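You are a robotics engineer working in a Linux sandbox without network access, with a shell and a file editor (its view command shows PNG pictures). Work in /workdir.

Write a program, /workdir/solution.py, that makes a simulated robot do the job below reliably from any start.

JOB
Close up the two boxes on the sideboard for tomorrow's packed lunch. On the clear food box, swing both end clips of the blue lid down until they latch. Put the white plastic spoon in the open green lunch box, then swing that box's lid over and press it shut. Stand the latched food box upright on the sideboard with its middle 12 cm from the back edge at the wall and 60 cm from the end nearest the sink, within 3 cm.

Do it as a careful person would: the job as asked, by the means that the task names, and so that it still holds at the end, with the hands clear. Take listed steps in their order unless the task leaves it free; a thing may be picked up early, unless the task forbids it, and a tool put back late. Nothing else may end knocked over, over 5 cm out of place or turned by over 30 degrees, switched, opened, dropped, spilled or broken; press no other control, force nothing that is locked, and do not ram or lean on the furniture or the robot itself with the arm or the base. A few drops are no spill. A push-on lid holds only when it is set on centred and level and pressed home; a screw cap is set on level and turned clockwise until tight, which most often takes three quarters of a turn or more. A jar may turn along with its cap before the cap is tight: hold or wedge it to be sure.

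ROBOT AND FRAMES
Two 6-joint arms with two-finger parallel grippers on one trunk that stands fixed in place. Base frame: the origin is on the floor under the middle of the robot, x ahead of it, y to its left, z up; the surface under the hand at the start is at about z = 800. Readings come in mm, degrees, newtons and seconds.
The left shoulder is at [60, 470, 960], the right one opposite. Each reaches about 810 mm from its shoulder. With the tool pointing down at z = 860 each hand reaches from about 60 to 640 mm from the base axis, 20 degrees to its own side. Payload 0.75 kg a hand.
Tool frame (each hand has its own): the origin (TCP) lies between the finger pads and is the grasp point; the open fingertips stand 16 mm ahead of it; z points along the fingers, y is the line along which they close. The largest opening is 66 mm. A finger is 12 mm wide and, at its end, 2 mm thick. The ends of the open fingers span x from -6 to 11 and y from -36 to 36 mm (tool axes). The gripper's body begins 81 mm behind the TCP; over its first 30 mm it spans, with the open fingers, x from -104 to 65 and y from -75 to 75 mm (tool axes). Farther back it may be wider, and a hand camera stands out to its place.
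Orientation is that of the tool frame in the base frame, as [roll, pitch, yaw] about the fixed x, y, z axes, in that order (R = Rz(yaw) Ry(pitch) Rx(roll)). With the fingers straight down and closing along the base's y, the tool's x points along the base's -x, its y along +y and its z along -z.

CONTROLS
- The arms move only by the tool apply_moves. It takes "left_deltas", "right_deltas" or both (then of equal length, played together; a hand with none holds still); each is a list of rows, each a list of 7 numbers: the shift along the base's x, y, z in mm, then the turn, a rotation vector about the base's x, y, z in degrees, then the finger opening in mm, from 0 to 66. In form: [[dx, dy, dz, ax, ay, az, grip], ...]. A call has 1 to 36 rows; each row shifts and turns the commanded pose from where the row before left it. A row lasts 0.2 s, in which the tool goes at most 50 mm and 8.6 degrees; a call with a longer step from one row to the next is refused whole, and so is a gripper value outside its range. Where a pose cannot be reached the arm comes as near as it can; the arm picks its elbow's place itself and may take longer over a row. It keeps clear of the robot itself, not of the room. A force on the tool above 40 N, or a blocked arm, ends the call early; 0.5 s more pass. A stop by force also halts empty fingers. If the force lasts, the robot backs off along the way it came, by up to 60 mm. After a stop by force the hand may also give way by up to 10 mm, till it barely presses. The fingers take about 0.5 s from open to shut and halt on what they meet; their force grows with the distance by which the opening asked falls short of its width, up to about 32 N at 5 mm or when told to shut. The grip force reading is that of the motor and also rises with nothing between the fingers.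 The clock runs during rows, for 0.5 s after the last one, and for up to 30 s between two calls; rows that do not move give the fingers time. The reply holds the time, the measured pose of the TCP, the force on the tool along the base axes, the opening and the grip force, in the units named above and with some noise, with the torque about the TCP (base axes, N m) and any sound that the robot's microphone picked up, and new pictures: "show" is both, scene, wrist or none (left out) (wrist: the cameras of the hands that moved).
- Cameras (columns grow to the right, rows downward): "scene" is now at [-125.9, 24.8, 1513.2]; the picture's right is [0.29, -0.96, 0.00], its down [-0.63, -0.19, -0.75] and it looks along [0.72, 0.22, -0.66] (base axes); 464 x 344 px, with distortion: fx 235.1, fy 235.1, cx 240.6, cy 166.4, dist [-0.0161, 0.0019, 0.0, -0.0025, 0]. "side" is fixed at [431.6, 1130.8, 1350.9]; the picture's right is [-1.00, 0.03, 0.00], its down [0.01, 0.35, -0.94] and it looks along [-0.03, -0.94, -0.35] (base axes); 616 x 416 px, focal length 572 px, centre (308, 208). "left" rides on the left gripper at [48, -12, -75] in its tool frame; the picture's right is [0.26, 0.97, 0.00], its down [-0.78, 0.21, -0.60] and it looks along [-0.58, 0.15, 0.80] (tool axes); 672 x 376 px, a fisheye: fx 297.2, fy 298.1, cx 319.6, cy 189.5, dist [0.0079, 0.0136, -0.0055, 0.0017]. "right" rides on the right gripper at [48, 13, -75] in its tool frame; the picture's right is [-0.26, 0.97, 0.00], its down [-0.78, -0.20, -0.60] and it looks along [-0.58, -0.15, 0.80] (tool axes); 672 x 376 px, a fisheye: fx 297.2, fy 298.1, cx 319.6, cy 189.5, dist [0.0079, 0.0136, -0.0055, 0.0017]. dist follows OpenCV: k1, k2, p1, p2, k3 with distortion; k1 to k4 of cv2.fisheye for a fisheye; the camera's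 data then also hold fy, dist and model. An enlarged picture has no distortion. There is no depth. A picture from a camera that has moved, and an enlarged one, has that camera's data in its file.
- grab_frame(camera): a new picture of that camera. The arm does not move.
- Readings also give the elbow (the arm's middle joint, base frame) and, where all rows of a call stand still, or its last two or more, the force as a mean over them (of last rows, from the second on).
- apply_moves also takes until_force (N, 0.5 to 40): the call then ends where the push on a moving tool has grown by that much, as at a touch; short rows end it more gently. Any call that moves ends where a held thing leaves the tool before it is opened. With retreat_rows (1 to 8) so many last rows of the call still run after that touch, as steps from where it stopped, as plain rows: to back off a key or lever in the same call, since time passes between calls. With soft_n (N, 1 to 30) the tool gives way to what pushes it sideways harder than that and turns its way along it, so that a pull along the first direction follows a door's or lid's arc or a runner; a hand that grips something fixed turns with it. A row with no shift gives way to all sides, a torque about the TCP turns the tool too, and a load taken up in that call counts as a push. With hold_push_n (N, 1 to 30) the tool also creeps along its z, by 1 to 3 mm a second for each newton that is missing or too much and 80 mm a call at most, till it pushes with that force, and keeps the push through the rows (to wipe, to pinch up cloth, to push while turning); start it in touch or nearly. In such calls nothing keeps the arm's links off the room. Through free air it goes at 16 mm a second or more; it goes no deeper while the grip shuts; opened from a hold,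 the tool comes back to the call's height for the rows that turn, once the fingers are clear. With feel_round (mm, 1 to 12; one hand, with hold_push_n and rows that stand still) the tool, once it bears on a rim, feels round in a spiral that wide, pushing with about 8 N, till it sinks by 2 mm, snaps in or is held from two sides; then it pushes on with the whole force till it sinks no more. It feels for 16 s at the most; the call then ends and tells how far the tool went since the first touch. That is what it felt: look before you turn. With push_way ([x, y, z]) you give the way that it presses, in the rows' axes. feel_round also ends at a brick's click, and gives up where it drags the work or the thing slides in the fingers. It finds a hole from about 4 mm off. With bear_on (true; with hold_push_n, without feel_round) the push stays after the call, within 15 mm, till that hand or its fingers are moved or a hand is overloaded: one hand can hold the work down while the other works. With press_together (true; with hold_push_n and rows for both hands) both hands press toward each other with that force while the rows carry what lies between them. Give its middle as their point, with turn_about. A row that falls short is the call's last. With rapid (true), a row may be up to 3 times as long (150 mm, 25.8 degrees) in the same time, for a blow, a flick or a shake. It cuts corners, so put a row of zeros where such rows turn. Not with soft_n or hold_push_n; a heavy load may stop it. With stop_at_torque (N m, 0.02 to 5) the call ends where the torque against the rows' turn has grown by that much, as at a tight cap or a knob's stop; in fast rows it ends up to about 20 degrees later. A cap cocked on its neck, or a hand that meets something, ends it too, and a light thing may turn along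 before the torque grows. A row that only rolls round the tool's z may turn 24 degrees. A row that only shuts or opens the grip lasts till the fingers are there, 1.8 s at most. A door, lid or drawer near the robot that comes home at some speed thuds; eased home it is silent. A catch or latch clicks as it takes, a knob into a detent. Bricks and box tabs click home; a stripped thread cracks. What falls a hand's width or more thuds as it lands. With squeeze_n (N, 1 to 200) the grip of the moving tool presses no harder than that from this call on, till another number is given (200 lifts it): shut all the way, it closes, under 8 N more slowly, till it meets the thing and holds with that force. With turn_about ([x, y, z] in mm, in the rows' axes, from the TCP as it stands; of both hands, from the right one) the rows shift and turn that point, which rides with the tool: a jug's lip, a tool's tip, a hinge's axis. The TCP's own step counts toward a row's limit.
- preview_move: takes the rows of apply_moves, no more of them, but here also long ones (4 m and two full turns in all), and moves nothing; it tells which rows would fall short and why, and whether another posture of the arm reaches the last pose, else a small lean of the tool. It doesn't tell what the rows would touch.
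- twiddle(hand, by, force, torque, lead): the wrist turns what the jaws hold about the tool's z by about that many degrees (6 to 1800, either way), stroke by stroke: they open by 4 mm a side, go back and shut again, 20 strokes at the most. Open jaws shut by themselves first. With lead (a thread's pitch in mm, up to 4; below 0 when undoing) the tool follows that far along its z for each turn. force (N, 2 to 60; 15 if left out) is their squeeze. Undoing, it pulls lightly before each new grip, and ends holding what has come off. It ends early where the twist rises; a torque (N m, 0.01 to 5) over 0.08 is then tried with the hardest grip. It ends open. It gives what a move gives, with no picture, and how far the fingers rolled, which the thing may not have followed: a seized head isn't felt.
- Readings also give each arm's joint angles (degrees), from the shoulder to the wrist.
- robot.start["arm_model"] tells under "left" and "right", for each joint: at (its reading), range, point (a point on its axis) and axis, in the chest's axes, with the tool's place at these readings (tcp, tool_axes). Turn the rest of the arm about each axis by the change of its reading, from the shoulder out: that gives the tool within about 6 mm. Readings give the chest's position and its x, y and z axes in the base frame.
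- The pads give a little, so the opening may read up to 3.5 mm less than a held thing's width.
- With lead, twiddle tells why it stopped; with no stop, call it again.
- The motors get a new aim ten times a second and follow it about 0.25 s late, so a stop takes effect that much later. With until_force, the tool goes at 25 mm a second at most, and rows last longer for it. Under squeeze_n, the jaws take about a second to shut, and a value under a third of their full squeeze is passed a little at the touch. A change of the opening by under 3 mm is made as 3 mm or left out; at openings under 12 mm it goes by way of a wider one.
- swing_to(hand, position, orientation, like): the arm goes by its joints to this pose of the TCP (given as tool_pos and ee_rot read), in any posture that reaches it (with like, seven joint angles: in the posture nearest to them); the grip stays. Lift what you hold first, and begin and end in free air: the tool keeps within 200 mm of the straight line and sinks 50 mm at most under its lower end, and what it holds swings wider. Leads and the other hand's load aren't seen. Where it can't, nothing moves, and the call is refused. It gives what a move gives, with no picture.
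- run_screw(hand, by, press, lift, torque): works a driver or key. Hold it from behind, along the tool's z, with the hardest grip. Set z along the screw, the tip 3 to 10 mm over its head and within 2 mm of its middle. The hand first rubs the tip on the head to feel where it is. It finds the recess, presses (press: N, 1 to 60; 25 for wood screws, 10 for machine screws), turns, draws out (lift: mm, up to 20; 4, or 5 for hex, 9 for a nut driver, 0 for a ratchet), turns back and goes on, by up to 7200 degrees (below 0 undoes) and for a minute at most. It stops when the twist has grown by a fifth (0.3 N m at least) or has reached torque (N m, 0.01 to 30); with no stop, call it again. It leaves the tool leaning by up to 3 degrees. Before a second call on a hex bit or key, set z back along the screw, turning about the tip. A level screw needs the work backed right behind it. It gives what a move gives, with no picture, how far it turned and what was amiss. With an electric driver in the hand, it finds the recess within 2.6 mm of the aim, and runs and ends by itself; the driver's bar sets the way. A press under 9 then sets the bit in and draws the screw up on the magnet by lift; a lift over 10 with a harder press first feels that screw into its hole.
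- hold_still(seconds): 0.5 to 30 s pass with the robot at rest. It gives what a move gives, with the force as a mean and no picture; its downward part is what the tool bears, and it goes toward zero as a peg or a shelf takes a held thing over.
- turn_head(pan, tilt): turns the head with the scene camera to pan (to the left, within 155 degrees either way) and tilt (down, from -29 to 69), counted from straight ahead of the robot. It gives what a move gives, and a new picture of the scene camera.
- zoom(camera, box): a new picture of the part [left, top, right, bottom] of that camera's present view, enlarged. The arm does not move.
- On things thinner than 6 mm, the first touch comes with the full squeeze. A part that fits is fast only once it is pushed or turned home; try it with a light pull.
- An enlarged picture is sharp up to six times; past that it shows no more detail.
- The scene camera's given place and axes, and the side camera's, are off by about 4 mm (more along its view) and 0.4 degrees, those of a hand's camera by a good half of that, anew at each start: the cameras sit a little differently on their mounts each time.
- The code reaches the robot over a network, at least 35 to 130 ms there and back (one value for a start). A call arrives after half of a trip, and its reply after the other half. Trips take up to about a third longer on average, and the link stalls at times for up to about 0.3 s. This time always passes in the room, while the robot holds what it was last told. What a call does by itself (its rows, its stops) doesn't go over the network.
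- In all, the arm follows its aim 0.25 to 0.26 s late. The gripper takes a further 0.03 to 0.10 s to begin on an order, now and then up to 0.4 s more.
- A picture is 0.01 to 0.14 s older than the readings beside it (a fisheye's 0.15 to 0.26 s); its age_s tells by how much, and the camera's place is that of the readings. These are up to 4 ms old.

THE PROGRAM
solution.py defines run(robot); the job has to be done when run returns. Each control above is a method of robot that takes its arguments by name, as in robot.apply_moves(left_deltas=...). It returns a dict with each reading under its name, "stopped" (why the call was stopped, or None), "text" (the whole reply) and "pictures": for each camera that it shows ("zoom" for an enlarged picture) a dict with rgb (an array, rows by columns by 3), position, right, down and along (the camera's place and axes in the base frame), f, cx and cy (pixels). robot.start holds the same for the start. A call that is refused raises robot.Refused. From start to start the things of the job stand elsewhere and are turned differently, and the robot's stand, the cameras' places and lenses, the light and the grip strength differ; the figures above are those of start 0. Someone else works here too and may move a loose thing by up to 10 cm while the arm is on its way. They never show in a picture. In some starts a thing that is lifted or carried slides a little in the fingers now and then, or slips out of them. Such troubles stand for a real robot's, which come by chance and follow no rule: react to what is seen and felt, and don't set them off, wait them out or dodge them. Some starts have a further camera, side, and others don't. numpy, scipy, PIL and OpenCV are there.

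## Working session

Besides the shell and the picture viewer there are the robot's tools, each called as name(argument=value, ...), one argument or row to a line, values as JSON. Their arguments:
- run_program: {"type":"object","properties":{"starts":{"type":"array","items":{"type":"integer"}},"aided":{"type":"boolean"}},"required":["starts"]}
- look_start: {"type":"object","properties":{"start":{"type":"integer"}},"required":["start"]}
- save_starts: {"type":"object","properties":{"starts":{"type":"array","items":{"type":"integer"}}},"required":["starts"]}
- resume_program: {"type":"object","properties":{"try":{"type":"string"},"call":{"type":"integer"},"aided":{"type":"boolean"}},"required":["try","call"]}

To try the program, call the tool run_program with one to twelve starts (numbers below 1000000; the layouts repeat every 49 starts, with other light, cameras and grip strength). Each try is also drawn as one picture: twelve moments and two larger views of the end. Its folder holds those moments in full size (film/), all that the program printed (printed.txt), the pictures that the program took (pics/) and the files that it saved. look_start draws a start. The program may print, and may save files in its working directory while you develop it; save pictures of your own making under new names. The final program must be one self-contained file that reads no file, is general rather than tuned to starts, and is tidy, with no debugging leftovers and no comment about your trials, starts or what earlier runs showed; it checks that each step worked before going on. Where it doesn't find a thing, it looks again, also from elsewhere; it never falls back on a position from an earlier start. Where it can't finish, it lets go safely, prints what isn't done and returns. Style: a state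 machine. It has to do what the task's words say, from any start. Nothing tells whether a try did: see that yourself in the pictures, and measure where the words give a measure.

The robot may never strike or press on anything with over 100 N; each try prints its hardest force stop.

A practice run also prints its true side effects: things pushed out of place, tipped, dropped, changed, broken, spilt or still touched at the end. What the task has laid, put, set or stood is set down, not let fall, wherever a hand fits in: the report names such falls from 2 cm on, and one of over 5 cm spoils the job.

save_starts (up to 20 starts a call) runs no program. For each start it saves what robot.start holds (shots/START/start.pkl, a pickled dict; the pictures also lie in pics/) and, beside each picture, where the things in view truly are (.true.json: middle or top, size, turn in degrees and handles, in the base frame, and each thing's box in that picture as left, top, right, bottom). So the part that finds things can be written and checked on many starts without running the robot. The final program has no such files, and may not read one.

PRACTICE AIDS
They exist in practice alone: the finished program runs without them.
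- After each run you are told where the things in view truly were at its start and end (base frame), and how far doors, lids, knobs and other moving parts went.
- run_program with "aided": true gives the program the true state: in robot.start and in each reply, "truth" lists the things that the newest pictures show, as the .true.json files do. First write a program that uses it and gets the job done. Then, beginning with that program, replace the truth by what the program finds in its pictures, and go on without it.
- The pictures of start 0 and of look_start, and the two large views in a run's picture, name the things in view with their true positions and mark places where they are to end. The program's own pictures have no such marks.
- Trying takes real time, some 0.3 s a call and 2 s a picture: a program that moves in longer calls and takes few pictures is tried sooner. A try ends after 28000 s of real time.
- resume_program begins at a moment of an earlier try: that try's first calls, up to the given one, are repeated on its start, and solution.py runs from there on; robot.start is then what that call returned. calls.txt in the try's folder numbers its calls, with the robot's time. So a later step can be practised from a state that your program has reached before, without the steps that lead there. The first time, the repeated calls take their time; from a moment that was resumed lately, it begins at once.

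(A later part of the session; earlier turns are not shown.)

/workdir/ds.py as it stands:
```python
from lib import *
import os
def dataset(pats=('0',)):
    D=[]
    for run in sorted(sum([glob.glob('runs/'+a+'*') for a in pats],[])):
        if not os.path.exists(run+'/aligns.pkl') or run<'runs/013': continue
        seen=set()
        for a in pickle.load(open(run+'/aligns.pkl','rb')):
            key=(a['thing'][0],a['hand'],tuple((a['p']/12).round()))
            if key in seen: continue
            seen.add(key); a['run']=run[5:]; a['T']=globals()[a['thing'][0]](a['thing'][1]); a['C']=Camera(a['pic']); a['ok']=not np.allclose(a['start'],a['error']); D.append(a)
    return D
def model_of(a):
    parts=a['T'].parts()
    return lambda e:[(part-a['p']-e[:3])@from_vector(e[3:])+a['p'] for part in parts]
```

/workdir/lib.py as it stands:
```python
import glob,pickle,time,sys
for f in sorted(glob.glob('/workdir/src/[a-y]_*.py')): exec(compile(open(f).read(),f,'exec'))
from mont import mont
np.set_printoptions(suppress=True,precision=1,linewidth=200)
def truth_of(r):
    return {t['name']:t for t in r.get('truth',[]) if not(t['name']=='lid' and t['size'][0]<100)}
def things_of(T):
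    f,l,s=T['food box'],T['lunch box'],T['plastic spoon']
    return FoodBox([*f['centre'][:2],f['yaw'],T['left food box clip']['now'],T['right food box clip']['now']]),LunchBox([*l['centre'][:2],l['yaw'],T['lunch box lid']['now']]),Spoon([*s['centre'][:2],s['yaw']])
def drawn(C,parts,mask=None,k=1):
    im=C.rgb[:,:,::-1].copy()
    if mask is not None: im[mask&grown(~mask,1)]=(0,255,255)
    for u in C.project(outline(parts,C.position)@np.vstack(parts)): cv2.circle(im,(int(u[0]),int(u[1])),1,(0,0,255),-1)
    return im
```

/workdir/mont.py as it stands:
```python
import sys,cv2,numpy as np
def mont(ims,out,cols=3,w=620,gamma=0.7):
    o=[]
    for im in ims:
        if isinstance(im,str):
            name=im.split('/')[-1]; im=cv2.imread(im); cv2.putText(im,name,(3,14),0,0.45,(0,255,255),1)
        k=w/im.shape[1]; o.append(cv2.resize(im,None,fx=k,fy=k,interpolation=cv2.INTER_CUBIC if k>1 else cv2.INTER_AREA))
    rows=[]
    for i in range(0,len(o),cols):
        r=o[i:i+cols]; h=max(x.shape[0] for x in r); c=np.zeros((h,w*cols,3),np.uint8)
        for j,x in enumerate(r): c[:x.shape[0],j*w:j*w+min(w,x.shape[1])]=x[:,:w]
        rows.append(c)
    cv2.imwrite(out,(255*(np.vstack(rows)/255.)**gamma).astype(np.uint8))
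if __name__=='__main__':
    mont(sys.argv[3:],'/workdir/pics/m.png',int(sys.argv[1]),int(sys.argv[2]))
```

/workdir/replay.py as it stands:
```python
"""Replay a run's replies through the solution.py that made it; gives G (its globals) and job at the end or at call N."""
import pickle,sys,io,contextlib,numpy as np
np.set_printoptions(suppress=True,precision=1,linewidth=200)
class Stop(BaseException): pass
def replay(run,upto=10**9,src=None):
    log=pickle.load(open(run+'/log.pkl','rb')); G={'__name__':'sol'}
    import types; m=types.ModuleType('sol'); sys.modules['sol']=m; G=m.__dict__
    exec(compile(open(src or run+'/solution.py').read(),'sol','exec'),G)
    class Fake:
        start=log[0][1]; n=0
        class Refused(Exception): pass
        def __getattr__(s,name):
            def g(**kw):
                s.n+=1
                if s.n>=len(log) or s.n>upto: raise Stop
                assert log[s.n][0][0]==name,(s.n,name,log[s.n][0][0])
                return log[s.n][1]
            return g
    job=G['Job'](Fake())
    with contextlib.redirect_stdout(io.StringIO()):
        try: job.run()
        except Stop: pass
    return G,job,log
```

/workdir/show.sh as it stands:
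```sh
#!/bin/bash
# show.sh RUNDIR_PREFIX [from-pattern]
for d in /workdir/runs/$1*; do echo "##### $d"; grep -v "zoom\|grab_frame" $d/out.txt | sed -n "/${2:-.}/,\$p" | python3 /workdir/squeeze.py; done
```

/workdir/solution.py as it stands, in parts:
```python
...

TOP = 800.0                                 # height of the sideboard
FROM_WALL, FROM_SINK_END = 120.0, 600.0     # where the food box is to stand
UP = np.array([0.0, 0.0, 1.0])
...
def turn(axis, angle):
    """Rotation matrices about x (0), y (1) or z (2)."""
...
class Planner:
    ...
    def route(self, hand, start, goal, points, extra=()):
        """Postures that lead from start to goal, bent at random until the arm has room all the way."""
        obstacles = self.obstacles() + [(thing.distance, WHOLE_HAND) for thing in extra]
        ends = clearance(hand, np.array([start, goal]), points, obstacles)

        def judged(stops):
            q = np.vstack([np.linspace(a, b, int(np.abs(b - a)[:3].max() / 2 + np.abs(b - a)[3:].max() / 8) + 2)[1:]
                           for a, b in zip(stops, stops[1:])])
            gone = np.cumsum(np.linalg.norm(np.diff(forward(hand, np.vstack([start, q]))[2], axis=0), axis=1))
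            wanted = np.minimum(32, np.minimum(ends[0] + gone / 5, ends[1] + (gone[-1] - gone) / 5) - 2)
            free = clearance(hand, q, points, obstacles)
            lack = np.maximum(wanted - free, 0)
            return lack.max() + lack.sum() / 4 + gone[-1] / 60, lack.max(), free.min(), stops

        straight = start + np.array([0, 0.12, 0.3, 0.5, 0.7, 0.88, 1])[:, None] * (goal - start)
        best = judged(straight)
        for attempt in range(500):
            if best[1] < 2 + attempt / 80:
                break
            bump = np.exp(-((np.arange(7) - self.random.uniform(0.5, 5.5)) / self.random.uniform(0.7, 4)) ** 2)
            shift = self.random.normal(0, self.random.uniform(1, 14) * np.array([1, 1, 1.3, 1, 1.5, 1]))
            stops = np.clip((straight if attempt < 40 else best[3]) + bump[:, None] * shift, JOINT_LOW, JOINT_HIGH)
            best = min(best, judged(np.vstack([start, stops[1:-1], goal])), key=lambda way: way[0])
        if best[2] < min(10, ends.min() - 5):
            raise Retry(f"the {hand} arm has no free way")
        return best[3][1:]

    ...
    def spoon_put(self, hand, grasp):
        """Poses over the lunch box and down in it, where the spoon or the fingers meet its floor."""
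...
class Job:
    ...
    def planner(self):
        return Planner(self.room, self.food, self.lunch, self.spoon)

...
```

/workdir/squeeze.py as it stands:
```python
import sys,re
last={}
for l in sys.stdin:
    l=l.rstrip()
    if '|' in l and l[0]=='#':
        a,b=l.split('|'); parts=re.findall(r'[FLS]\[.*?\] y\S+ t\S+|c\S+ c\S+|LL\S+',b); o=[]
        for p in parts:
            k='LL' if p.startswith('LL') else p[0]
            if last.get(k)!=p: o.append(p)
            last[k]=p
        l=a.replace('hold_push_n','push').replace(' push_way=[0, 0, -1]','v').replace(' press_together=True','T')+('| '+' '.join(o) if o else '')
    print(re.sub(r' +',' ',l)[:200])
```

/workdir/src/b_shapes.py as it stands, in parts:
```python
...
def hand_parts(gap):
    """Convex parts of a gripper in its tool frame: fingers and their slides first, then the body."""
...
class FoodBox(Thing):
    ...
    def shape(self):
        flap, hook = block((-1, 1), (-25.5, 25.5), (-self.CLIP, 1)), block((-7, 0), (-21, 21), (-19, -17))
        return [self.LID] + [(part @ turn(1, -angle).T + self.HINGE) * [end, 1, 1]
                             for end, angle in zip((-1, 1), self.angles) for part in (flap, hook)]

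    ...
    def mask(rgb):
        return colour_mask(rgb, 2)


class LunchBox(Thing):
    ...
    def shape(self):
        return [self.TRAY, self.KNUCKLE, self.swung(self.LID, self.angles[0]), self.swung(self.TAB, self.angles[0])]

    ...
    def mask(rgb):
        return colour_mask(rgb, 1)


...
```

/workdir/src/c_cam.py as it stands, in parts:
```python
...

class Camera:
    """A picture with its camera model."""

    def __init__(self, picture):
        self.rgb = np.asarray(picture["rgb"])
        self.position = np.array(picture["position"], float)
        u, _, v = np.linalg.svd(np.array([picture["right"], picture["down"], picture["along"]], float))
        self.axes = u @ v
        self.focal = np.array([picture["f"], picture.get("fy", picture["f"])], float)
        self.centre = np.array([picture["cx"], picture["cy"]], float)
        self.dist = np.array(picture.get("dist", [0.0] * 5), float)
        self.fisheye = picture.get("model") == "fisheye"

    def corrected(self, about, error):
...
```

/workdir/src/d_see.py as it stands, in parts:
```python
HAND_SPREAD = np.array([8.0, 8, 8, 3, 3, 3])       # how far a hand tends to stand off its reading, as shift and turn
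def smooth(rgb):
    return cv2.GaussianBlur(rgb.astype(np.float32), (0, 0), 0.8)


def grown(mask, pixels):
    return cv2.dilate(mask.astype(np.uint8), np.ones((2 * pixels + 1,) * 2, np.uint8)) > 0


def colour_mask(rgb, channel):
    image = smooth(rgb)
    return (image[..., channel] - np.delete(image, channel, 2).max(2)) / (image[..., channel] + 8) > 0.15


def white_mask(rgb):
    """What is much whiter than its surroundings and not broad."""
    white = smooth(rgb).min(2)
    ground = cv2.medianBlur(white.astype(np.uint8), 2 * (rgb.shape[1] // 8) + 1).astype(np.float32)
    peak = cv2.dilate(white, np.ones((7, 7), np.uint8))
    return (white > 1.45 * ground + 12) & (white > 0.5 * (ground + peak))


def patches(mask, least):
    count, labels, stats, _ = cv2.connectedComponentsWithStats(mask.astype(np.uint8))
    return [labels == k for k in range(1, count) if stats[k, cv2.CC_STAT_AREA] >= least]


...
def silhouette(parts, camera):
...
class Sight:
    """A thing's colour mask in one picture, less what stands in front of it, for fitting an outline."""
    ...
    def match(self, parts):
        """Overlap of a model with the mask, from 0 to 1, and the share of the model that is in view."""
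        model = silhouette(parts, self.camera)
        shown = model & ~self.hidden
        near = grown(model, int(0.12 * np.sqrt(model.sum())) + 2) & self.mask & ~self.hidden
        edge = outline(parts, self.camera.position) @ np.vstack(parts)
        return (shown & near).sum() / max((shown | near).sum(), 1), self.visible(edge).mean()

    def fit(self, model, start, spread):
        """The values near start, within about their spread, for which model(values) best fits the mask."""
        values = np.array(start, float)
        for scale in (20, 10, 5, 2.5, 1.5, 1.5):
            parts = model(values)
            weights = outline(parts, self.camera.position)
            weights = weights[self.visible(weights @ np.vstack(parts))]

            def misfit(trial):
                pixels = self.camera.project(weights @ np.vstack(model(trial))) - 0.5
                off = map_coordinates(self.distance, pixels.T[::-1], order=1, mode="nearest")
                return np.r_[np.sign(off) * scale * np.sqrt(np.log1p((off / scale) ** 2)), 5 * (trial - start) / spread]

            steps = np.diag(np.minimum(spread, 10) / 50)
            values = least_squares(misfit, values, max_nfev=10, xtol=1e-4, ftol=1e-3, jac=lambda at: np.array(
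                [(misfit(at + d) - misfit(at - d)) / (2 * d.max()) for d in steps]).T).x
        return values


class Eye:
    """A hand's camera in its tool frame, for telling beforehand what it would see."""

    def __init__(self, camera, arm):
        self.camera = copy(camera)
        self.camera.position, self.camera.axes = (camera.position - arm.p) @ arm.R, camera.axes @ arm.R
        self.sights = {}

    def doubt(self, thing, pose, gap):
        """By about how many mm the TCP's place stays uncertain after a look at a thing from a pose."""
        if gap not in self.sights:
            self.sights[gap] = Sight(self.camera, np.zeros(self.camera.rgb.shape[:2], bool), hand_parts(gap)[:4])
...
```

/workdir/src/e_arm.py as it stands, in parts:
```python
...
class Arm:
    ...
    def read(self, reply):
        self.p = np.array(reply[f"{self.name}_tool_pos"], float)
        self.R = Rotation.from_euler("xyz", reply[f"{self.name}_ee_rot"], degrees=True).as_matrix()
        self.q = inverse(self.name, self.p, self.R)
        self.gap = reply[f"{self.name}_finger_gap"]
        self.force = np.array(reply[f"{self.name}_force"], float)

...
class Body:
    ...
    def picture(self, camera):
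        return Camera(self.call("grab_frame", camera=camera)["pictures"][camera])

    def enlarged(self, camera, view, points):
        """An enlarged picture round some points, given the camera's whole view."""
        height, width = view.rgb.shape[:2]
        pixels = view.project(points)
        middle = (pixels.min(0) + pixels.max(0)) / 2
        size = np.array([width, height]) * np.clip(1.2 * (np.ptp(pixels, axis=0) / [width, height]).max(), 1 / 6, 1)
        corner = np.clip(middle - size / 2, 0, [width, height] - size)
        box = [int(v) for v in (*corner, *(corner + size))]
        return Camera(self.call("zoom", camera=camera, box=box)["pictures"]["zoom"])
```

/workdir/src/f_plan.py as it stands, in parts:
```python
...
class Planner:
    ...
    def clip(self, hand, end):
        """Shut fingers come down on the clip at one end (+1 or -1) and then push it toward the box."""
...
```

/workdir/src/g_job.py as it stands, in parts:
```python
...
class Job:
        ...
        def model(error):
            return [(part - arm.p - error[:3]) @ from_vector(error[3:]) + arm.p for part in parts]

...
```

```bash
cd /workdir && python3 - <<'EOF'
p='src/c_cam.py'; s=open(p).read()
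s=s.replace('''class Camera:
    """A picture with its camera model."""

    def __init__(self, picture):
        self.rgb = np.asarray(picture["rgb"])
''','''def colour_cast(rgb):
    """The commonest nearly grey colour of a picture, which is that of walls, floor and grippers."""
    pixels = cv2.blur(rgb.astype(np.float32), (5, 5))[::4, ::4].reshape(-1, 3)
    pixels = pixels[(pixels.min(1) > 15) & (pixels.max(1) < 245)]
    tints, cast = np.log(pixels / pixels[:, 1:2]), np.array([-0.05, 0, 0])
    for within in (0.2, 0.15, 0.1, 0.08):
        cast = np.median(np.vstack([cast, tints[np.abs(tints - cast).max(1) < within]]), 0)
    return np.exp(cast)


class Camera:
    """A picture, freed of its colour cast, with its camera model."""

    def __init__(self, picture, cast=None):
        self.cast = colour_cast(picture["rgb"]) if cast is None else cast
        self.rgb = np.minimum(picture["rgb"] / self.cast, 255).astype(np.uint8)
''')
open(p,'w').write(s)
p='src/e_arm.py'; s=open(p).read()
s=s.replace('''["pictures"]["zoom"])''','''["pictures"]["zoom"], view.cast)''')
open(p,'w').write(s)
EOF
cat > t19.py <<'EOF'
from ds import *
D=dataset(); np.set_printoptions(precision=2)
def gapof(a):
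    f=a['blockers'][:4] if a['hand']=='left' else a['blockers'][-4:]
    return 2*((f[0]-a['p'])@a['R'])[:,1].min()
for a in D:
    a['B']=a['blockers']+a['held']+[p@a['R'].T+a['p'] for p in hand_parts(gapof(a))[:4]]
def cm(t,d):
    def f(rgb,ch):
        im=smooth(rgb); return (im[...,ch]-np.delete(im,ch,2).max(2))/(im[...,ch]+d)>t
    return f
def cm2(t,d):
    def f(rgb,ch):
        im=smooth(rgb); o=np.delete(im,ch,2); return (im[...,ch]-0.7*o.max(2)-0.3*o.min(2))/(im[...,ch]+d)>t
    return f
for kind,ch in (('FoodBox',2),('LunchBox',1)):
    DD=[a for a in D if a['thing'][0]==kind and a['ok'] or a['run']=='020_start129' and kind=='FoodBox']
    for a in DD:
        if not a['ok']: a['error']=Sight(a['C'],cm(0.12,15)(a['C'].rgb,ch),a['B']).fit(model_of(a),a['start'],HAND_SPREAD)
        a['S']=Sight(a['C'],a['T'].mask(a['C'].rgb),a['B']); a['sil']=silhouette(model_of(a)(a['error']),a['C']); a['near']=grown(a['sil'],20)&~a['S'].hidden
    for name,f in (('.15/8',cm(.15,8)),('.12/15',cm(.12,15)),('.11/25',cm(.11,25)),('.09/30',cm(.09,30)),('.07/40',cm(.07,40)),('2 .13/25',cm2(.13,25))):
        r=[]
        for a in DD:
            m=binary_fill_holes(f(a['C'].rgb,ch))&a['near']; s=a['sil']&a['near']; r.append((m&s).sum()/max((m|s).sum(),1))
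        k=np.argsort(r)[:3]; print(kind,name,np.percentile(r,[0,1,3,10,50]).round(3),[(DD[i]['run'][4:],DD[i]['n']) for i in k])
EOF
python3 t19.py
```

```text
FoodBox .15/8 [0.88 0.94 0.96 0.97 0.98] [('start107', 80), ('start148', 22), ('start22', 12)]
FoodBox .12/15 [0.89 0.94 0.96 0.97 0.98] [('start107', 80), ('start148', 22), ('start22', 12)]
FoodBox .11/25 [0.89 0.94 0.96 0.97 0.98] [('start107', 80), ('start148', 22), ('start22', 12)]
FoodBox .09/30 [0.9  0.94 0.96 0.97 0.98] [('start107', 80), ('start148', 22), ('start148', 25)]
FoodBox .07/40 [0.9  0.94 0.96 0.96 0.98] [('start107', 80), ('start148', 22), ('start148', 25)]
FoodBox 2 .13/25 [0.89 0.94 0.95 0.97 0.98] [('start107', 80), ('start148', 22), ('start22', 12)]
LunchBox .15/8 [0.85 0.88 0.89 0.93 0.98] [('start99', 81), ('start103', 80), ('start103', 79)]
LunchBox .12/15 [0.86 0.88 0.9  0.94 0.98] [('start99', 81), ('start103', 80), ('start103', 79)]
LunchBox .11/25 [0.86 0.88 0.9  0.94 0.98] [('start99', 81), ('start103', 80), ('start103', 79)]
LunchBox .09/30 [0.86 0.89 0.9  0.95 0.98] [('start99', 81), ('start103', 80), ('start103', 79)]
LunchBox .07/40 [0.87 0.89 0.9  0.95 0.99] [('start99', 81), ('start103', 80), ('start103', 79)]
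LunchBox 2 .13/25 [0.86 0.88 0.89 0.93 0.98] [('start99', 81), ('start103', 80), ('start99', 83)]
```

```bash
cd /workdir && sed -i 's|(image\[..., channel\] + 8) > 0.15|(image[..., channel] + 25) > 0.11|' src/d_see.py && cat > t20.py <<'EOF'
from ds import *
D=[a for a in dataset() if a['thing'][0]=='Spoon']; np.set_printoptions(precision=2); print(len(D))
def gapof(a):
    f=a['blockers'][:4] if a['hand']=='left' else a['blockers'][-4:]
    return 2*((f[0]-a['p'])@a['R'])[:,1].min()
def wm(k,ratio,add,pad,share=0.5):
    def f(rgb):
        im=smooth(rgb); white=np.clip(im.min(2)-k*np.maximum(im[...,0]-im[...,2],0),0,255); r=rgb.shape[1]//8
        w=white.astype(np.uint8)
        if pad: ground=cv2.medianBlur(np.pad(w,r,constant_values=np.median(w)),2*r+1)[r:-r,r:-r].astype(np.float32)
        else: ground=cv2.medianBlur(w,2*r+1).astype(np.float32)
        peak=cv2.dilate(white,np.ones((7,7),np.uint8))
        return (white>ratio*ground+add)&(white>share*peak+(1-share)*ground)
    return f
D=[a for a in D if not(a['run']=='020_start111' and a['n']==43)]
for a in D:
    a['B']=a['blockers'][2:4]*0+[p@a['R'].T+a['p'] for p in hand_parts(gapof(a))[:4]]
V={'old':wm(0,1.45,12,0),'pad':wm(0,1.45,12,1),'pad1.3':wm(0,1.3,12,1),'k1':wm(1,1.45,12,1),'k1 1.3':wm(1,1.3,20,1),'k2':wm(2,1.3,25,1),'k2 1.15':wm(2,1.15,35,1),'k3':wm(3,1.2,40,1)}
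if __name__=='__main__':
  for name,f in V.items():
    r=[];dv=[]
    for a in D:
        S=Sight(a['C'],f(a['C'].rgb),a['B']); m=model_of(a); e=S.fit(m,a['start'],HAND_SPREAD/(3 if a['start'].any() else 1)); r.append(S.match(m(e))[0]); dv.append(np.linalg.norm((e-a['error'])[:3]) if a['ok'] else 0)
    k=np.argsort(r)[:4]; print(name,np.percentile(r,[0,3,10,25,50]).round(3),'dev',np.percentile(dv,[50,90,100]),[(D[i]['run'][9:],D[i]['n']) for i in k])
EOF
python3 t20.py
```

```text
45
old [0.42 0.49 0.76 0.91 0.95] dev [0.3  0.81 3.15] [('133', 33), ('133', 42), ('123', 45), ('123', 43)]
pad [0.71 0.83 0.87 0.93 0.95] dev [0.29 1.16 3.96] [('123', 43), ('133', 33), ('103', 43), ('103', 43)]
pad1.3 [0.4  0.73 0.89 0.93 0.95] dev [0.33 1.53 6.25] [('103', 43), ('123', 43), ('103', 43), ('105', 41)]
k1 [0.4  0.75 0.91 0.93 0.95] dev [0.58 1.74 6.11] [('103', 43), ('123', 43), ('105', 41), ('103', 43)]
k1 1.3 [0.4  0.74 0.89 0.94 0.95] dev [0.54 2.1  7.51] [('103', 43), ('123', 43), ('103', 43), ('105', 41)]
k2 [0.39 0.73 0.86 0.93 0.95] dev [0.64 2.36 4.15] [('103', 43), ('123', 43), ('103', 43), ('105', 41)]
k2 1.15 [0.69 0.81 0.86 0.92 0.95] dev [0.64 2.36 7.19] [('123', 43), ('103', 43), ('103', 43), ('105', 41)]
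k3 [0.72 0.79 0.86 0.92 0.95] dev [0.7  2.44 6.95] [('123', 43), ('103', 43), ('103', 43), ('103', 45)]
```

```bash
cd /workdir && cat > t21.py <<'EOF'
from t20 import *
ims=[]
for run,n in (('014_start103',43),('020_start123',43),('020_start133',33),('014_start105',41)):
    a=[a for a in D if a['run']==run and a['n']==n][0]
    for name in ('pad','k1'):
        S=Sight(a['C'],V[name](a['C'].rgb),a['B']); m=model_of(a); e=S.fit(m,a['start'],HAND_SPREAD/(3 if a['start'].any() else 1))
        ims.append(drawn(a['C'],m(e),S.mask))
mont(ims,'pics/m.png',2,600)
EOF
python3 t21.py
```

```text
45
```

View /workdir/pics/m.png

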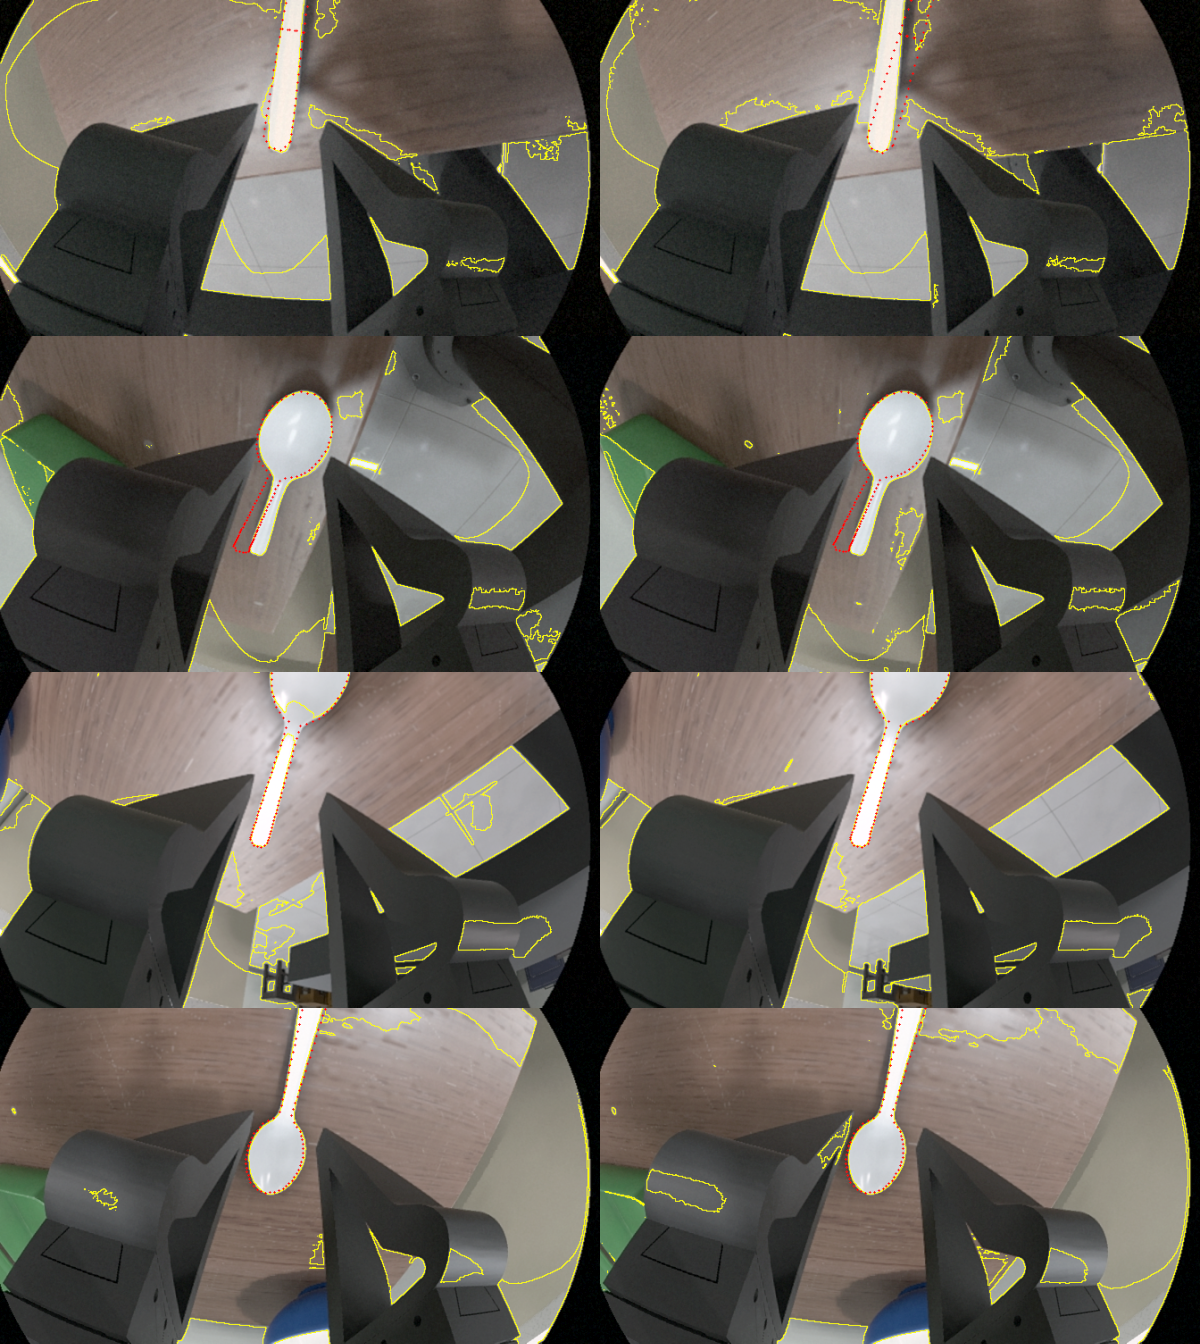

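```bash
cd /workdir && python3 - <<'EOF'
p='src/d_see.py'; s=open(p).read()
s=s.replace('''    def fit(self, model, start, spread):
        """The values near start, within about their spread, for which model(values) best fits the mask."""
        values = np.array(start, float)
''','''    def fit(self, model, start, spread):
        """The values near start, within about their spread, for which model(values) best fits the mask."""
        values = np.array(start, float)
''')
s=s.replace('''    def fit(self, model, start, spread):''','''    def fit(self, model, start, spread, offset=0.0):''').replace("values = np.array(start, float)\n","values = start + offset * spread\n")
s=s.replace('''        return values


class Eye:''','''        return values

    def best_fit(self, model, start, spread):
        """A fit and its overlap; while that is poor, the search sets out anew from beside the start."""
        best = (start, -1.0)
        for offset in [0.0, *np.random.default_rng(0).normal(0, 0.7, (6, len(start)))]:
            if best[1] < 0.91:
                values = self.fit(model, start, spread, offset)
                overlap = self.match(model(values))[0]
                best = (values, overlap) if overlap > best[1] + 0.02 else best
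        return best


class Eye:''')
open(p,'w').write(s)
EOF
cat > t20.py <<'EOF'
from ds import *
D=[a for a in dataset() if a['thing'][0]=='Spoon']; np.set_printoptions(precision=2); print(len(D))
def gapof(a):
    f=a['blockers'][:4] if a['hand']=='left' else a['blockers'][-4:]
    return 2*((f[0]-a['p'])@a['R'])[:,1].min()
def wm(k,ratio,add,fl,share=0.5):
    def f(rgb):
        im=smooth(rgb); red=im[...,0]-im[...,2]; white=np.clip(im.min(2)-k*np.maximum(red,0),0,255); r=rgb.shape[1]//8
        wood=fl*np.median(np.r_[0,white[(red>0.12*im[...,0]+3)&(im[...,0]>im[...,1])]])
        ground=cv2.medianBlur(np.pad(np.maximum(white,wood),r,constant_values=wood).astype(np.uint8),2*r+1)[r:-r,r:-r].astype(np.float32)
        peak=cv2.dilate(white,np.ones((7,7),np.uint8))
        return (white>ratio*ground+add)&(white>share*peak+(1-share)*ground)
    return f
D=[a for a in D if not(a['run']=='020_start111' and a['n']==43)]
for a in D:
    a['B']=a['blockers'][2:4]*0+[p@a['R'].T+a['p'] for p in hand_parts(gapof(a))[:4]]
V={'a':wm(0,1.45,12,1),'b':wm(0,1.35,10,1),'c':wm(0,1.25,15,1),'k1':wm(1,1.45,15,1),'k1b':wm(1,1.3,25,1),'k2':wm(2,1.3,45,1)}
if __name__=='__main__':
  for name,f in V.items():
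    r=[];dv=[]
    for a in D:
        S=Sight(a['C'],f(a['C'].rgb),a['B']); m=model_of(a); e,o=S.best_fit(m,a['start'],HAND_SPREAD/(3 if a['start'].any() else 1)); r.append(o); dv.append(np.linalg.norm((e-a['error'])[:3]) if a['ok'] else 0)
    k=np.argsort(r)[:4]; print(name,np.percentile(r,[0,3,10,25,50]).round(3),'dev',np.percentile(dv,[50,90,100]),[(D[i]['run'][9:],D[i]['n']) for i in k])
EOF
python3 t20.py
```

```text
45
a [0.82 0.87 0.9  0.93 0.95] dev [0.32 0.96 2.1 ] [('133', 33), ('133', 42), ('105', 41), ('103', 43)]
b [0.86 0.87 0.91 0.94 0.95] dev [0.37 1.57 3.53] [('105', 41), ('103', 43), ('103', 43), ('111', 54)]
c [0.85 0.86 0.9  0.93 0.95] dev [0.33 1.73 3.6 ] [('105', 41), ('103', 43), ('103', 43), ('133', 31)]
k1 [0.84 0.87 0.91 0.94 0.95] dev [0.53 1.59 5.77] [('105', 41), ('103', 43), ('103', 43), ('103', 45)]
k1b [0.85 0.87 0.91 0.94 0.95] dev [0.53 1.83 4.09] [('105', 41), ('103', 43), ('103', 43), ('103', 45)]
k2 [0.85 0.86 0.92 0.94 0.95] dev [0.67 1.98 7.99] [('103', 43), ('105', 41), ('103', 43), ('103', 45)]
```

```bash
cd /workdir && python3 - <<'EOF'
p='src/d_see.py'; s=open(p).read()
a=s.index('def white_mask'); b=s.index('def patches')
s=s[:a]+'''def white_mask(rgb):
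    """What is much whiter than its surroundings and than the wood, and not broad."""
    image, reach = smooth(rgb), rgb.shape[1] // 8
    white, red = image.min(2), image[..., 0]
    wood = np.median(np.r_[0, white[(0.88 * red > image[..., 2] + 3) & (red > image[..., 1])]])
    padded = np.pad(np.maximum(white, wood), reach, constant_values=wood).astype(np.uint8)
    ground = cv2.medianBlur(padded, 2 * reach + 1)[reach:-reach, reach:-reach].astype(np.float32)
    peak = cv2.dilate(white, np.ones((7, 7), np.uint8))
    return (white > 1.35 * ground + 10) & (white > 0.5 * (ground + peak))


'''+s[b:]
open(p,'w').write(s)
EOF
./show.sh 020_start127 "== take" 2>/dev/null | head -40 | cut -c1-200;  ./show.sh 020_start106 "== latch" 2>/dev/null | head -100 | cut -c1-200
```

```text
##### /workdir/runs/020_start127
== take_spoon
seen scene spoon [422.3 20.1 238.7] 0.94 1.00
#47 t87 l29 [375,-30,840] F[-14,32,-1] g28 | F[423,-208,830] y98 t0 L[607,131,821] y88 t0 S[428,16,806] y-121 t0 c0.0 c0.0 LL105.0
align left spoon [-8. 7.2 -3.5 -0.1 0.6 0.6] 0.96 0.30 [ -66. 71. 27. 26. 83. -131.]
#49 t89 l6 [401,3,866] F[13,-28,-2] g28 
align left spoon [-8.6 7.3 -3.9 0.1 0.6 -0.3] 0.76 0.55 [ -62. 62. 39. 26. 78. -129.]
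#51 t91 l5 [425,14,843] F[2,-6,5] g28 
#52 t92 l6 [423,11,836] F[-13,22,2] g28 
#53 t94 l5 [424,10,824] F[5,-10,10] g28 
#54 t96 l3 [424,10,823] F[1,-4,7] g7 | S[428,16,806] y-123 t0
#55 t98 l7 [404,2,866] F[-2,5,-9] g7 | S[408,7,849] y-123 t1
== lay_spoon
#56 t109 l36 [173,-250,1040] F[-1,9,1] g7 | S[178,-260,1018] y121 t30
 ! left hand out of reach, approached as far as the arm can: row 21 (row 21: the arm is stretched; short by 10.0 mm and 3.0 degrees)
#57 t113 l16 [313,118,989] F[12,-15,0] g7 | S[311,112,979] y140 t13
align left lunch box [-8.6 7.3 -3.9 0.1 0.6 -0.3] 0.00 0.00 [-46. 20. 84. -19. 67. -8.]
Looking again: the lunch box is not where it was.
== lay_spoon
#59 t118 l20 [401,7,872] F[-8,16,1] g7 | S[404,13,855] y-123 t3
seen scene food box [ 415. -203.9 97.7 0. 0. ] 0.98 0.93
#62 turn_head {'pan': 32, 'tilt': 38}
#64 turn_head {'pan': -20, 'tilt': 50}
seen left lunch box [658.7 109.1 4.6 105. ] 0.55 0.33
seen left lunch box [658.7 109.1 4.6 105. ] 0.55 0.33
seen right lunch box [615.5 106.7 88.7 105. ] 0.97 0.25
seen right lunch box [615.5 106.7 88.7 105. ] 0.97 0.25
Looking again: the lunch box is not to be seen.
== lay_spoon
#69 turn_head {'pan': 7, 'tilt': 45}
seen scene food box [ 415. -203.8 97.8 0. 0. ] 0.98 0.92
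#72 turn_head {'pan': 32, 'tilt': 38}
#74 turn_head {'pan': -20, 'tilt': 50}
seen left lunch box [658.5 109.1 4.5 105. ] 0.56 0.33
seen left lunch box [658.5 109.1 4.5 105. ] 0.56 0.33
seen right lunch box [614.8 106.4 89.4 70. ] 0.96 0.27
seen right lunch box [614.8 106.4 89.4 70. ] 0.96 0.27
Looking again: the lunch box is not to be seen.
== lay_spoon
#79 turn_head {'pan': 7, 'tilt': 45}
##### /workdir/runs/020_start106
== latch_clips
make room food box [-60. -80. 0.]
#8 t18 r19 [444,-168,918] F[-9,-10,1] g50 | F[500,-170,830] y90 t0 L[540,110,821] y90 t0 S[379,213,806] y48 t0 c100.0 c100.0 LL105.0
align right food box [-2.4 7.8 0.2 -0.5 -0.1 1.5] 0.99 0.67 [ 48. 29. 89. -34. 45. 68.]
#10 t21 r6 [492,-169,942] F[-16,-12,-3] g50 
align right food box [-1.1 7.6 0. -0.5 -0.4 1.5] 0.99 0.53 [ 39. 36. 68. -14. 60. 46.]
#12 t23 r6 [502,-176,892] F[3,3,6] g50 
#13 t24 r4 [501,-173,892] F[-14,-13,-2] g50 
#14 t26 r7 [505,-170,881] F[8,6,11] g50 push=7v | F[502,-169,830] y90 t0
#15 t30 r17 [446,-247,882] F[12,12,13] g49 push=7v | F[445,-245,830] y90 t0
#16 t32 r7 [429,-253,928] F[0,-1,-10] g50 | F[439,-252,830] y89 t0
== latch_clips
#17 t37 r17 [266,-488,1048] F[10,0,4] g50 
seen scene food box [ 436.6 -246.1 88.5 100. 99.6] 0.99 1.00
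seen scene lunch box [538. 115. 89.6 104.9] 0.99 1.00
make room food box [0. 0. 0.]
#21 t49 l36 [436,-130,900] F[-17,25,0] g0 r36 [434,-364,908] F[-12,2,2] g0 
align left food box [-1.2 4.2 -0.8 -1.4 -2.6 -2.2] 0.94 0.64 [-57. 63. 37. -5. 35. 7.]
align right food box [ 1.6 1. 0.6 0.3 -2.7 0.8] 0.93 0.69 [ -10. 31. 102. 60. 74. -130.]
#24 t51 l5 [433,-136,915] F[-7,13,1] g0 r5 [432,-365,914] F[-1,0,-8] g0 
align left food box [-0.1 3.2 -1.1 -0.1 -2.6 -2.3] 0.98 0.70 [-58. 65. 30. -3. 42. 2.]
align right food box [ 0.8 2.2 1.1 0.3 -2.6 0.8] 0.98 0.47 [ -5. 26. 101. 49. 69. -117.]
#27 t54 l6 [430,-136,882] F[2,-4,6] g0 r6 [432,-361,882] F[4,-2,5] g0 | c88.1 c90.8
#28 t55 l4 [433,-137,879] F[-16,27,0] g0 | F[439,-253,830] y88 t0 c87.7 c81.8
#29 t56 l4 [432,-138,881] F[-10,15,-2] g0 
#30 t58 l6 [433,-138,856] F[2,-4,6] g0 r6 [430,-361,847] F[4,-3,6] g0 | c23.2 c38.7
#31 t60 l5 [431,-137,847] F[-11,15,4] g0 r5 [433,-362,847] F[-13,2,2] g0 
#32 t62 l4 [434,-137,850] F[-16,26,2] g0 
#33 t63 l5 [435,-146,850] F[-17,29,1] g0 r5 [434,-353,848] F[13,-4,-7] g0 | F[439,-253,832] y88 t1 c10.7 c24.1
#34 t65 l4 [432,-148,849] F[1,2,1] g0 r4 [432,-350,848] F[-4,-3,-3] g0 | F[437,-250,832] y89 t2 c10.0 c10.3
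#35 t66 l4 [430,-149,848] F[-14,27,0] g0 r4 [432,-350,847] F[-4,-7,-2] g0 | F[435,-250,832] y89 t2 c8.6 c9.3
#36 t68 l4 [428,-150,848] F[-14,34,1] g0 r4 [432,-349,847] F[2,-11,-2] g0 | F[434,-251,832] y90 t2 c6.9 c8.1
#37 t70 l6 [431,-124,835] F[18,-28,-7] g0 r6 [434,-371,847] F[-13,3,3] g0 | F[433,-249,830] y90 t0 c10.7 c10.8
#38 t72 l8 [434,-134,919] F[8,-10,-7] g0 r8 [434,-372,914] F[-1,1,-10] g0 
== latch_clips
#39 t80 l33 [267,475,1070] F[4,-1,-6] g0 r33 [265,-480,1046] F[11,-1,4] g0 
seen scene food box [ 431.4 -243.9 89.9 10.6 13.1] 0.99 1.00
seen scene lunch box [538. 115. 89.6 105. ] 0.99 1.00
make room food box [30. 0. 0.]
#43 t87 r14 [376,-246,917] F[-8,-10,0] g50 
align right food box [-2. 7.2 1.1 0.4 0.3 2.3] 0.99 0.61 [ 42. 15. 105. -18. 48. 54.]
#45 t89 r6 [423,-250,941] F[-12,-9,-3] g50 
align right food box [-1.3 6.3 -0.1 0.3 0.1 2.1] 0.99 0.49 [ 37. 18. 96. -17. 51. 49.]
#47 t91 r6 [435,-252,894] F[3,2,7] g50 
#48 t93 r7 [437,-251,881] F[1,3,13] g49 push=7v | F[435,-248,830] y90 t0
#49 t95 r6 [466,-247,881] F[-13,-5,12] g49 push=7v | F[464,-244,830] y90 t0
#50 t97 r7 [454,-249,933] F[0,-1,-9] g50 | F[464,-245,830] y90 t0 c10.8 c10.8
== latch_clips
#51 t101 r17 [268,-486,1052] F[11,1,4] g50 
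seen scene food box [ 461.9 -240.5 90.3 10.2 13.4] 0.99 1.00
seen scene lunch box [538. 115. 89.6 105. ] 0.99 1.00
make room food box [0. 0. 0.]
#55 t113 l35 [454,-124,898] F[-16,25,1] g0 r35 [460,-360,906] F[-9,2,4] g0 
align left food box [-1.7 4. -2. -1.9 -1.6 -1.7] 0.87 0.54 [-58. 66. 33. 9. 38. 17.]
align right food box [ 1.2 0.1 -0.6 1.8 -2.5 0.1] 0.98 0.76 [ -8. 36. 95. 59. 76. -128.]
#58 t115 l5 [457,-130,917] F[-17,29,-2] g0 r5 [461,-357,912] F[-1,-1,-8] g0 
align left food box [-0.7 4.7 -2.3 -2. -1.8 -1.8] 0.91 0.64 [-58. 69. 21. 10. 48. 16.]
align right food box [ 0.6 1.3 0.3 1.8 -2.5 0.1] 0.98 0.49 [ -3. 31. 92. 46. 71. -114.]
#61 t118 l6 [452,-132,882] F[2,-1,6] g0 r6 [460,-355,884] F[3,-1,6] g0 
#62 t119 l5 [454,-135,883] F[-18,31,0] g0 r5 [461,-354,880] F[-14,0,2] g0 
#63 t121 l6 [454,-132,851] F[2,-5,6] g0 r6 [462,-355,850] F[3,-1,6] g0 
#64 t123 l4 [455,-134,850] F[-18,31,2] g0 
#65 t124 l5 [456,-144,852] F[-16,29,2] g0 r5 [461,-347,847] F[3,-1,4] g0 | F[464,-246,830] y91 t0 c10.7 c10.7
#66 t126 l4 [457,-146,860] F[0,7,3] g0 r4 [461,-347,847] F[-1,-5,-1] g0 | F[465,-246,835] y90 t3 c9.2 c9.7
#67 t127 l4 [455,-147,860] F[1,9,3] g0 r4 [462,-346,846] F[8,-10,-1] g0 | F[464,-246,834] y91 t3 c7.6 c8.7
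#68 t129 l4 [451,-150,858] F[-6,23,3] g0 r4 [461,-346,846] F[8,-11,-3] g0 | F[461,-249,834] y92 t3 c-0.0 c7.8
 ! heard: click
#69 t130 l4 [449,-149,854] F[8,0,5] g0 r4 [461,-344,846] F[9,-15,-1] g0 | F[460,-248,832] y93 t1 c-0.0 c6.9
#70 t132 l4 [444,-151,850] F[10,-17,0] g0 r4 [460,-343,846] F[-6,1,0] g0 | F[458,-247,830] y94 t0 c0.0 c-0.0
 ! heard: click
 ! stopped in row 4 (left hand): the force on the tool passed its limit at 40 N (the readings are from after the stop); the commanded pose is now the measured one
#71 t133 l5 [446,-130,856] F[18,-34,-5] g0 r5 [464,-366,848] F[-10,3,0] g0 | c0.0 c0.0
#72 t136 l7 [456,-128,920] F[-1,1,-8] g0 r7 [464,-366,916] F[-2,2,-9] g0 
== latch_clips
#73 t143 l32 [263,472,1070] F[11,-2,4] g0 r32 [265,-479,1047] F[12,0,5] g0 
seen scene food box [ 455.9 -242. 93.8 0.3 2.2] 0.99 1.00
seen scene lunch box [538.4 115. 89.6 105. ] 0.99 1.00
== take_spoon
seen scene spoon [376.8 218.7 47.5] 0.95 1.00
#78 t151 l24 [350,219,858] F[0,-4,6] g28 
align left spoon [ 2.7 7.2 4.6 1.5 -0.3 -2. ] 0.95 0.60 [ -65. 38. 102. 58. 70. -156.]
#80 t153 l5 [346,207,852] F[6,-13,-8] g28 
align left spoon [ 2.5 7.8 3.7 1.5 -0.2 -2.4] 0.95 0.63 [ -63. 33. 103. 50. 60. -151.]
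#82 t155 l5 [379,222,832] F[-1,-2,7] g28 
#83 t157 l4 [381,224,828] F[0,-3,6] g28 
#84 t158 l5 [380,225,820] F[-1,0,15] g28 
#85 t160 l3 [379,226,818] F[-3,3,10] g9 | S[377,215,806] y47 t0
#86 t162 l7 [348,210,854] F[1,1,-11] g1 | S[343,203,846] y47 t76
== lay_spoon
== take_spoon
#87 t169 l27 [264,467,1043] F[3,-2,-8] g1 | S[251,472,1042] y-3 t87
seen scene food box [ 455.9 -242. 93.8 0.7 2.3] 0.99 1.00
seen scene lunch box [538. 115. 89.6 105. ] 0.99 1.00
#91 turn_head {'pan': 32, 'tilt': 38}
seen scene spoon [ 715.4 -379.6 154.1] 0.50 0.84
#94 turn_head {'pan': -20, 'tilt': 50}
seen scene spoon [ 600.9 -693.7 238.8] 0.39 0.46
seen side spoon [ 154.3 -140.6 342. ] 0.03 0.62
seen left spoon [240.4 565.1 153.7] 0.60 1.00
```

```bash
cd /workdir && python3 - <<'EOF'
from lib import *
log=pickle.load(open('runs/020_start106/log.pkl','rb'))
for n in (84,85,86,87):
    kw=log[n][0][1]; r=log[n][1]; print(n,np.sum(kw['left_deltas'],0)[:6],kw['left_deltas'][-1][6],r['left_finger_gap'],r['left_gripper_force'],r['left_ee_rot'])
R=Rotation.from_euler('xyz',log[85][1]['left_ee_rot'],degrees=True).as_matrix(); print((turn(2,48).T@R).round(2).tolist())
rows=log[86][0][1]['left_deltas']
open('solution.py','w').write(f'''
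def run(robot):
    def show(r):
        s=[t for t in r.get("truth",[]) if t["name"]=="plastic spoon"]
        print(r["left_finger_gap"],r["left_gripper_force"],s and (s[0]["centre"],s[0]["tilt"]))
    show(robot.apply_moves(left_deltas=[[0]*7]*3,squeeze_n=8,show="wrist"))
    show(robot.apply_moves(left_deltas={rows},show="wrist"))
    show(robot.hold_still(seconds=8)); robot.grab_frame(camera="left")
    show(robot.apply_moves(left_deltas=[[0]*7]*3,squeeze_n=200,show="wrist"))
    show(robot.hold_still(seconds=4)); robot.grab_frame(camera="left")
''')
log=pickle.load(open('runs/020_start127/log.pkl','rb'))
for n in (55,56,57): print(log[n][1]['left_joint angles'],log[n][1]['left_tool_pos'],[l for l in log[n][1]['text'].split('\n') if not l.startswith(('left_','right_','chest','head'))])
EOF
sed -n '84,87p' runs/020_start106/calls.txt | cut -c1-150
```

```text
84 [ -3.1  -1.3 -14.2   0.3   0.1  -0.4] 28.0 28.4 0.6 [-158.3, 36.8, -116.5]
85 [0. 0. 0. 0. 0. 0.] 0.0 8.8 29.0 [-158.4, 36.8, -116.4]
86 [-28.5 -25.   57.7  -1.8  -1.    0.2] 0.0 0.8 28.8 [-159.4, 36.9, -116.7]
87 [-86.3 266.  180.8  -2.5  53.9 -36.9] 0.0 0.8 29.0 [-177.1, -1.4, -176.9]
[[-0.77, -0.04, 0.64], [-0.22, 0.95, -0.2], [-0.6, -0.29, -0.74]]
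[62.3, 51.6, 0.0, 48.9, -26.5, 78.4, 129.1] [404.2, 1.6, 865.8] ['t: 97.7', "left joints allow a turn about the tool's z of: [300.0, -40.0]"]
[81.8, 58.3, 0.0, 13.1, -3.4, 56.4, 24.3] [173.3, -249.9, 1040.5] ['t: 109.3', 'left hand out of reach, approached as far as the arm can: row 21 (row 21: the arm is stretched; short by 10.0 mm and 3.0 degrees)', "left joints allow a turn about the tool's z of: [200.0, -150.0]"]
[46.3, 8.4, 0.0, 95.4, 19.1, 66.7, 7.8] [313.1, 117.8, 989.0] ['t: 113.2', "left joints allow a turn about the tool's z of: [180.0, -160.0]"]
84 158.3 s apply_moves
85 160.2 s apply_moves
86 162.3 s apply_moves
87 169.4 s apply_moves
```

resume_program(
  try="runs/020_start106",
  call=84,
  aided=true,
)

```text
start 106: the program ran to its end; ended at 182 s after 7 calls; force stops 1, the hardest at 40 N; side effects: none; picture: runs/021_start106/film.png
truly, at the start (base frame, mm): left food box clip middle [500.0, -267.0, 863.0], turned to 100.0 degrees (shut 0.0, open 100.0); right food box clip middle [500.0, -73.0, 863.0], turned to 100.0 degrees (shut 0.0, open 100.0); plastic spoon middle [379.0, 213.0, 806.0], turned 48.0 degrees; lunch box middle [540.0, 110.0, 821.0], turned 90.0 degrees; lunch box lid middle [428.0, 110.0, 910.0], turned to 105.0 degrees (shut 0.0, open 105.0); food box middle [500.0, -170.0, 830.0], turned 90.0 degrees; lid middle [500.0, -170.0, 859.0], turned 90.0 degrees
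truly, at the end (base frame, mm): left food box clip middle [464.0, -332.0, 852.0], turned to 0.0 degrees (shut 0.0, open 100.0); right food box clip middle [452.0, -162.0, 852.0], turned to 0.0 degrees (shut 0.0, open 100.0); plastic spoon middle [374.0, 216.0, 806.0], turned 48.0 degrees; lunch box middle [540.0, 110.0, 821.0], turned 90.0 degrees; lunch box lid middle [428.0, 110.0, 910.0], turned to 105.0 degrees (shut 0.0, open 105.0); food box middle [458.0, -247.0, 830.0], turned 94.0 degrees; cereal bowl middle [650.0, 370.0, 834.0], turned 90.0 degrees; lid middle [458.0, -247.0, 859.0], turned 94.0 degrees; lid middle [648.0, -550.0, 907.0], turned -95.0 degrees; fragrant rice box middle [648.0, -410.0, 885.0], turned -90.0 degrees; left sideboard door middle [349.0, 210.0, 425.0], turned to 0.0 degrees (shut 0.0, open 108.0); tea tin middle [648.0, -550.0, 856.0], turned -95.0 degrees
truly, parts that move: left food box clip turns from 0 (shut) to 100 (open) degrees: 100 at the start, -0 to 100 on the way, 0 at the end; right food box clip turns from 0 (shut) to 100 (open) degrees: 100 at the start, -0 to 100 on the way, 0 at the end; lunch box lid turns from 0 (shut) to 105 (open) degrees: 105 at the start, 105 to 105 on the way, 105 at the end; kettle switch turns from 0 (shut) to 14 (open) degrees: 0 at the start, 0 to 0 on the way, 0 at the end; top sideboard drawer slides from 0 (shut) to 308 (open) mm: 0 at the start, 0 to 0 on the way, 0 at the end; dial turns from 0 (shut) to 355 (open) degrees: 0 at the start, 0 to 0 on the way, 0 at the end; left sideboard door turns from 0 (shut) to 108 (open) degrees: 0 at the start, 0 to 0 on the way, 0 at the end
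20.0 5.2 ([378.0, 214.0, 806.0], 0)
0.0 0.0 ([374.0, 216.0, 806.0], 0)
0.0 0.1 ([374.0, 216.0, 806.0], 0)
0.0 0.0 ([374.0, 216.0, 806.0], 0)
0.0 0.0 ([374.0, 216.0, 806.0], 0)
```

```bash
cd /workdir && sed -i 's/\[\[0\]\*7\]\*3,squeeze_n=8/[[0]*7]*12,squeeze_n=8/' solution.py && cat > t22.py <<'EOF'
from replay import *
import types
run='runs/020_start127'
src=open(run+'/solution.py').read().replace("        if best[2] < min(10, ends.min() - 5):","        LAST.append((start,goal,best,ends,attempt))\n        if best[2] < min(10, ends.min() - 5):").replace("TOP = 800.0","LAST=[]\nTOP = 800.0")
open('/tmp/s.py','w').write(src)
G,job,log=replay(run,57,'/tmp/s.py')
start,goal,best,ends,att=G['LAST'][-1]; print(start,goal,best[:3],ends,att)
for q in best[3]: print(q,G['forward']('left',q)[2])
print(np.sum(log[56][0][1]['left_deltas'],0),np.sum(log[57][0][1]['left_deltas'],0))
print(job.load.grasp, job.planner().spoon_put('left',job.load.grasp))
EOF
python3 t22.py
```

```text
[ -62.6   60.2   43.2   26.3   76.  -130.2] [-22.1  49.7  33.5  -8.1  82.9  60.4] (np.float64(24.554613341998607), np.float64(3.035003839074072), np.float64(28.964996160925928)) [39.6 72.3] 205
[ -62.6   60.2   43.2   26.3   76.  -130.2] [395.6   8.9 861.9]
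[ -70.1   56.5   37.3   29.5   72.1 -115. ] [353.7 -66.9 940.2]
[-79.5  56.4  34.1  14.4  62.6 -65.5] [ 220.8 -156.2  954. ]
[-84.6  57.3  27.    6.7  33.8 -17.1] [ 142.3 -257.5 1061.2]
[-68.9  65.8  17.    7.4  17.   25. ] [ 345.6 -248.7 1089.2]
[-53.2  54.4  30.4  -5.3  47.5  52.7] [ 465.3  -94.7 1031.1]
[-22.1  49.7  33.5  -8.1  82.9  60.4] [ 585.8  226.  1001.4]
[  47.3 -148.7  179.1   -1.   -79.7 -118.4    0. ] [140.9 370.5 -44.5  29.5  27.4  19.5   0. ]
(np.float64(10.0), array([[ 0.9, -0. , -0.3],
       [-0. , -1. ,  0. ],
       [-0.3,  0. , -0.9]])) Plan(hand='left', poses=[(array([609.2, 137.4, 889.7]), array([[-0.1,  1. ,  0.2],
       [ 0.9,  0.1, -0.4],
       [-0.4,  0.1, -0.9]])), (array([609.2, 137.4, 854.7]), array([[-0.1,  1. ,  0.2],
       [ 0.9,  0.1, -0.4],
       [-0.4,  0.1, -0.9]])), (array([609.2, 137.4, 824.7]), array([[-0.1,  1. ,  0.2],
       [ 0.9,  0.1, -0.4],
       [-0.4,  0.1, -0.9]]))], score=np.float64(24.21434020031503), clearance=np.float64(14.425257173862747))
```

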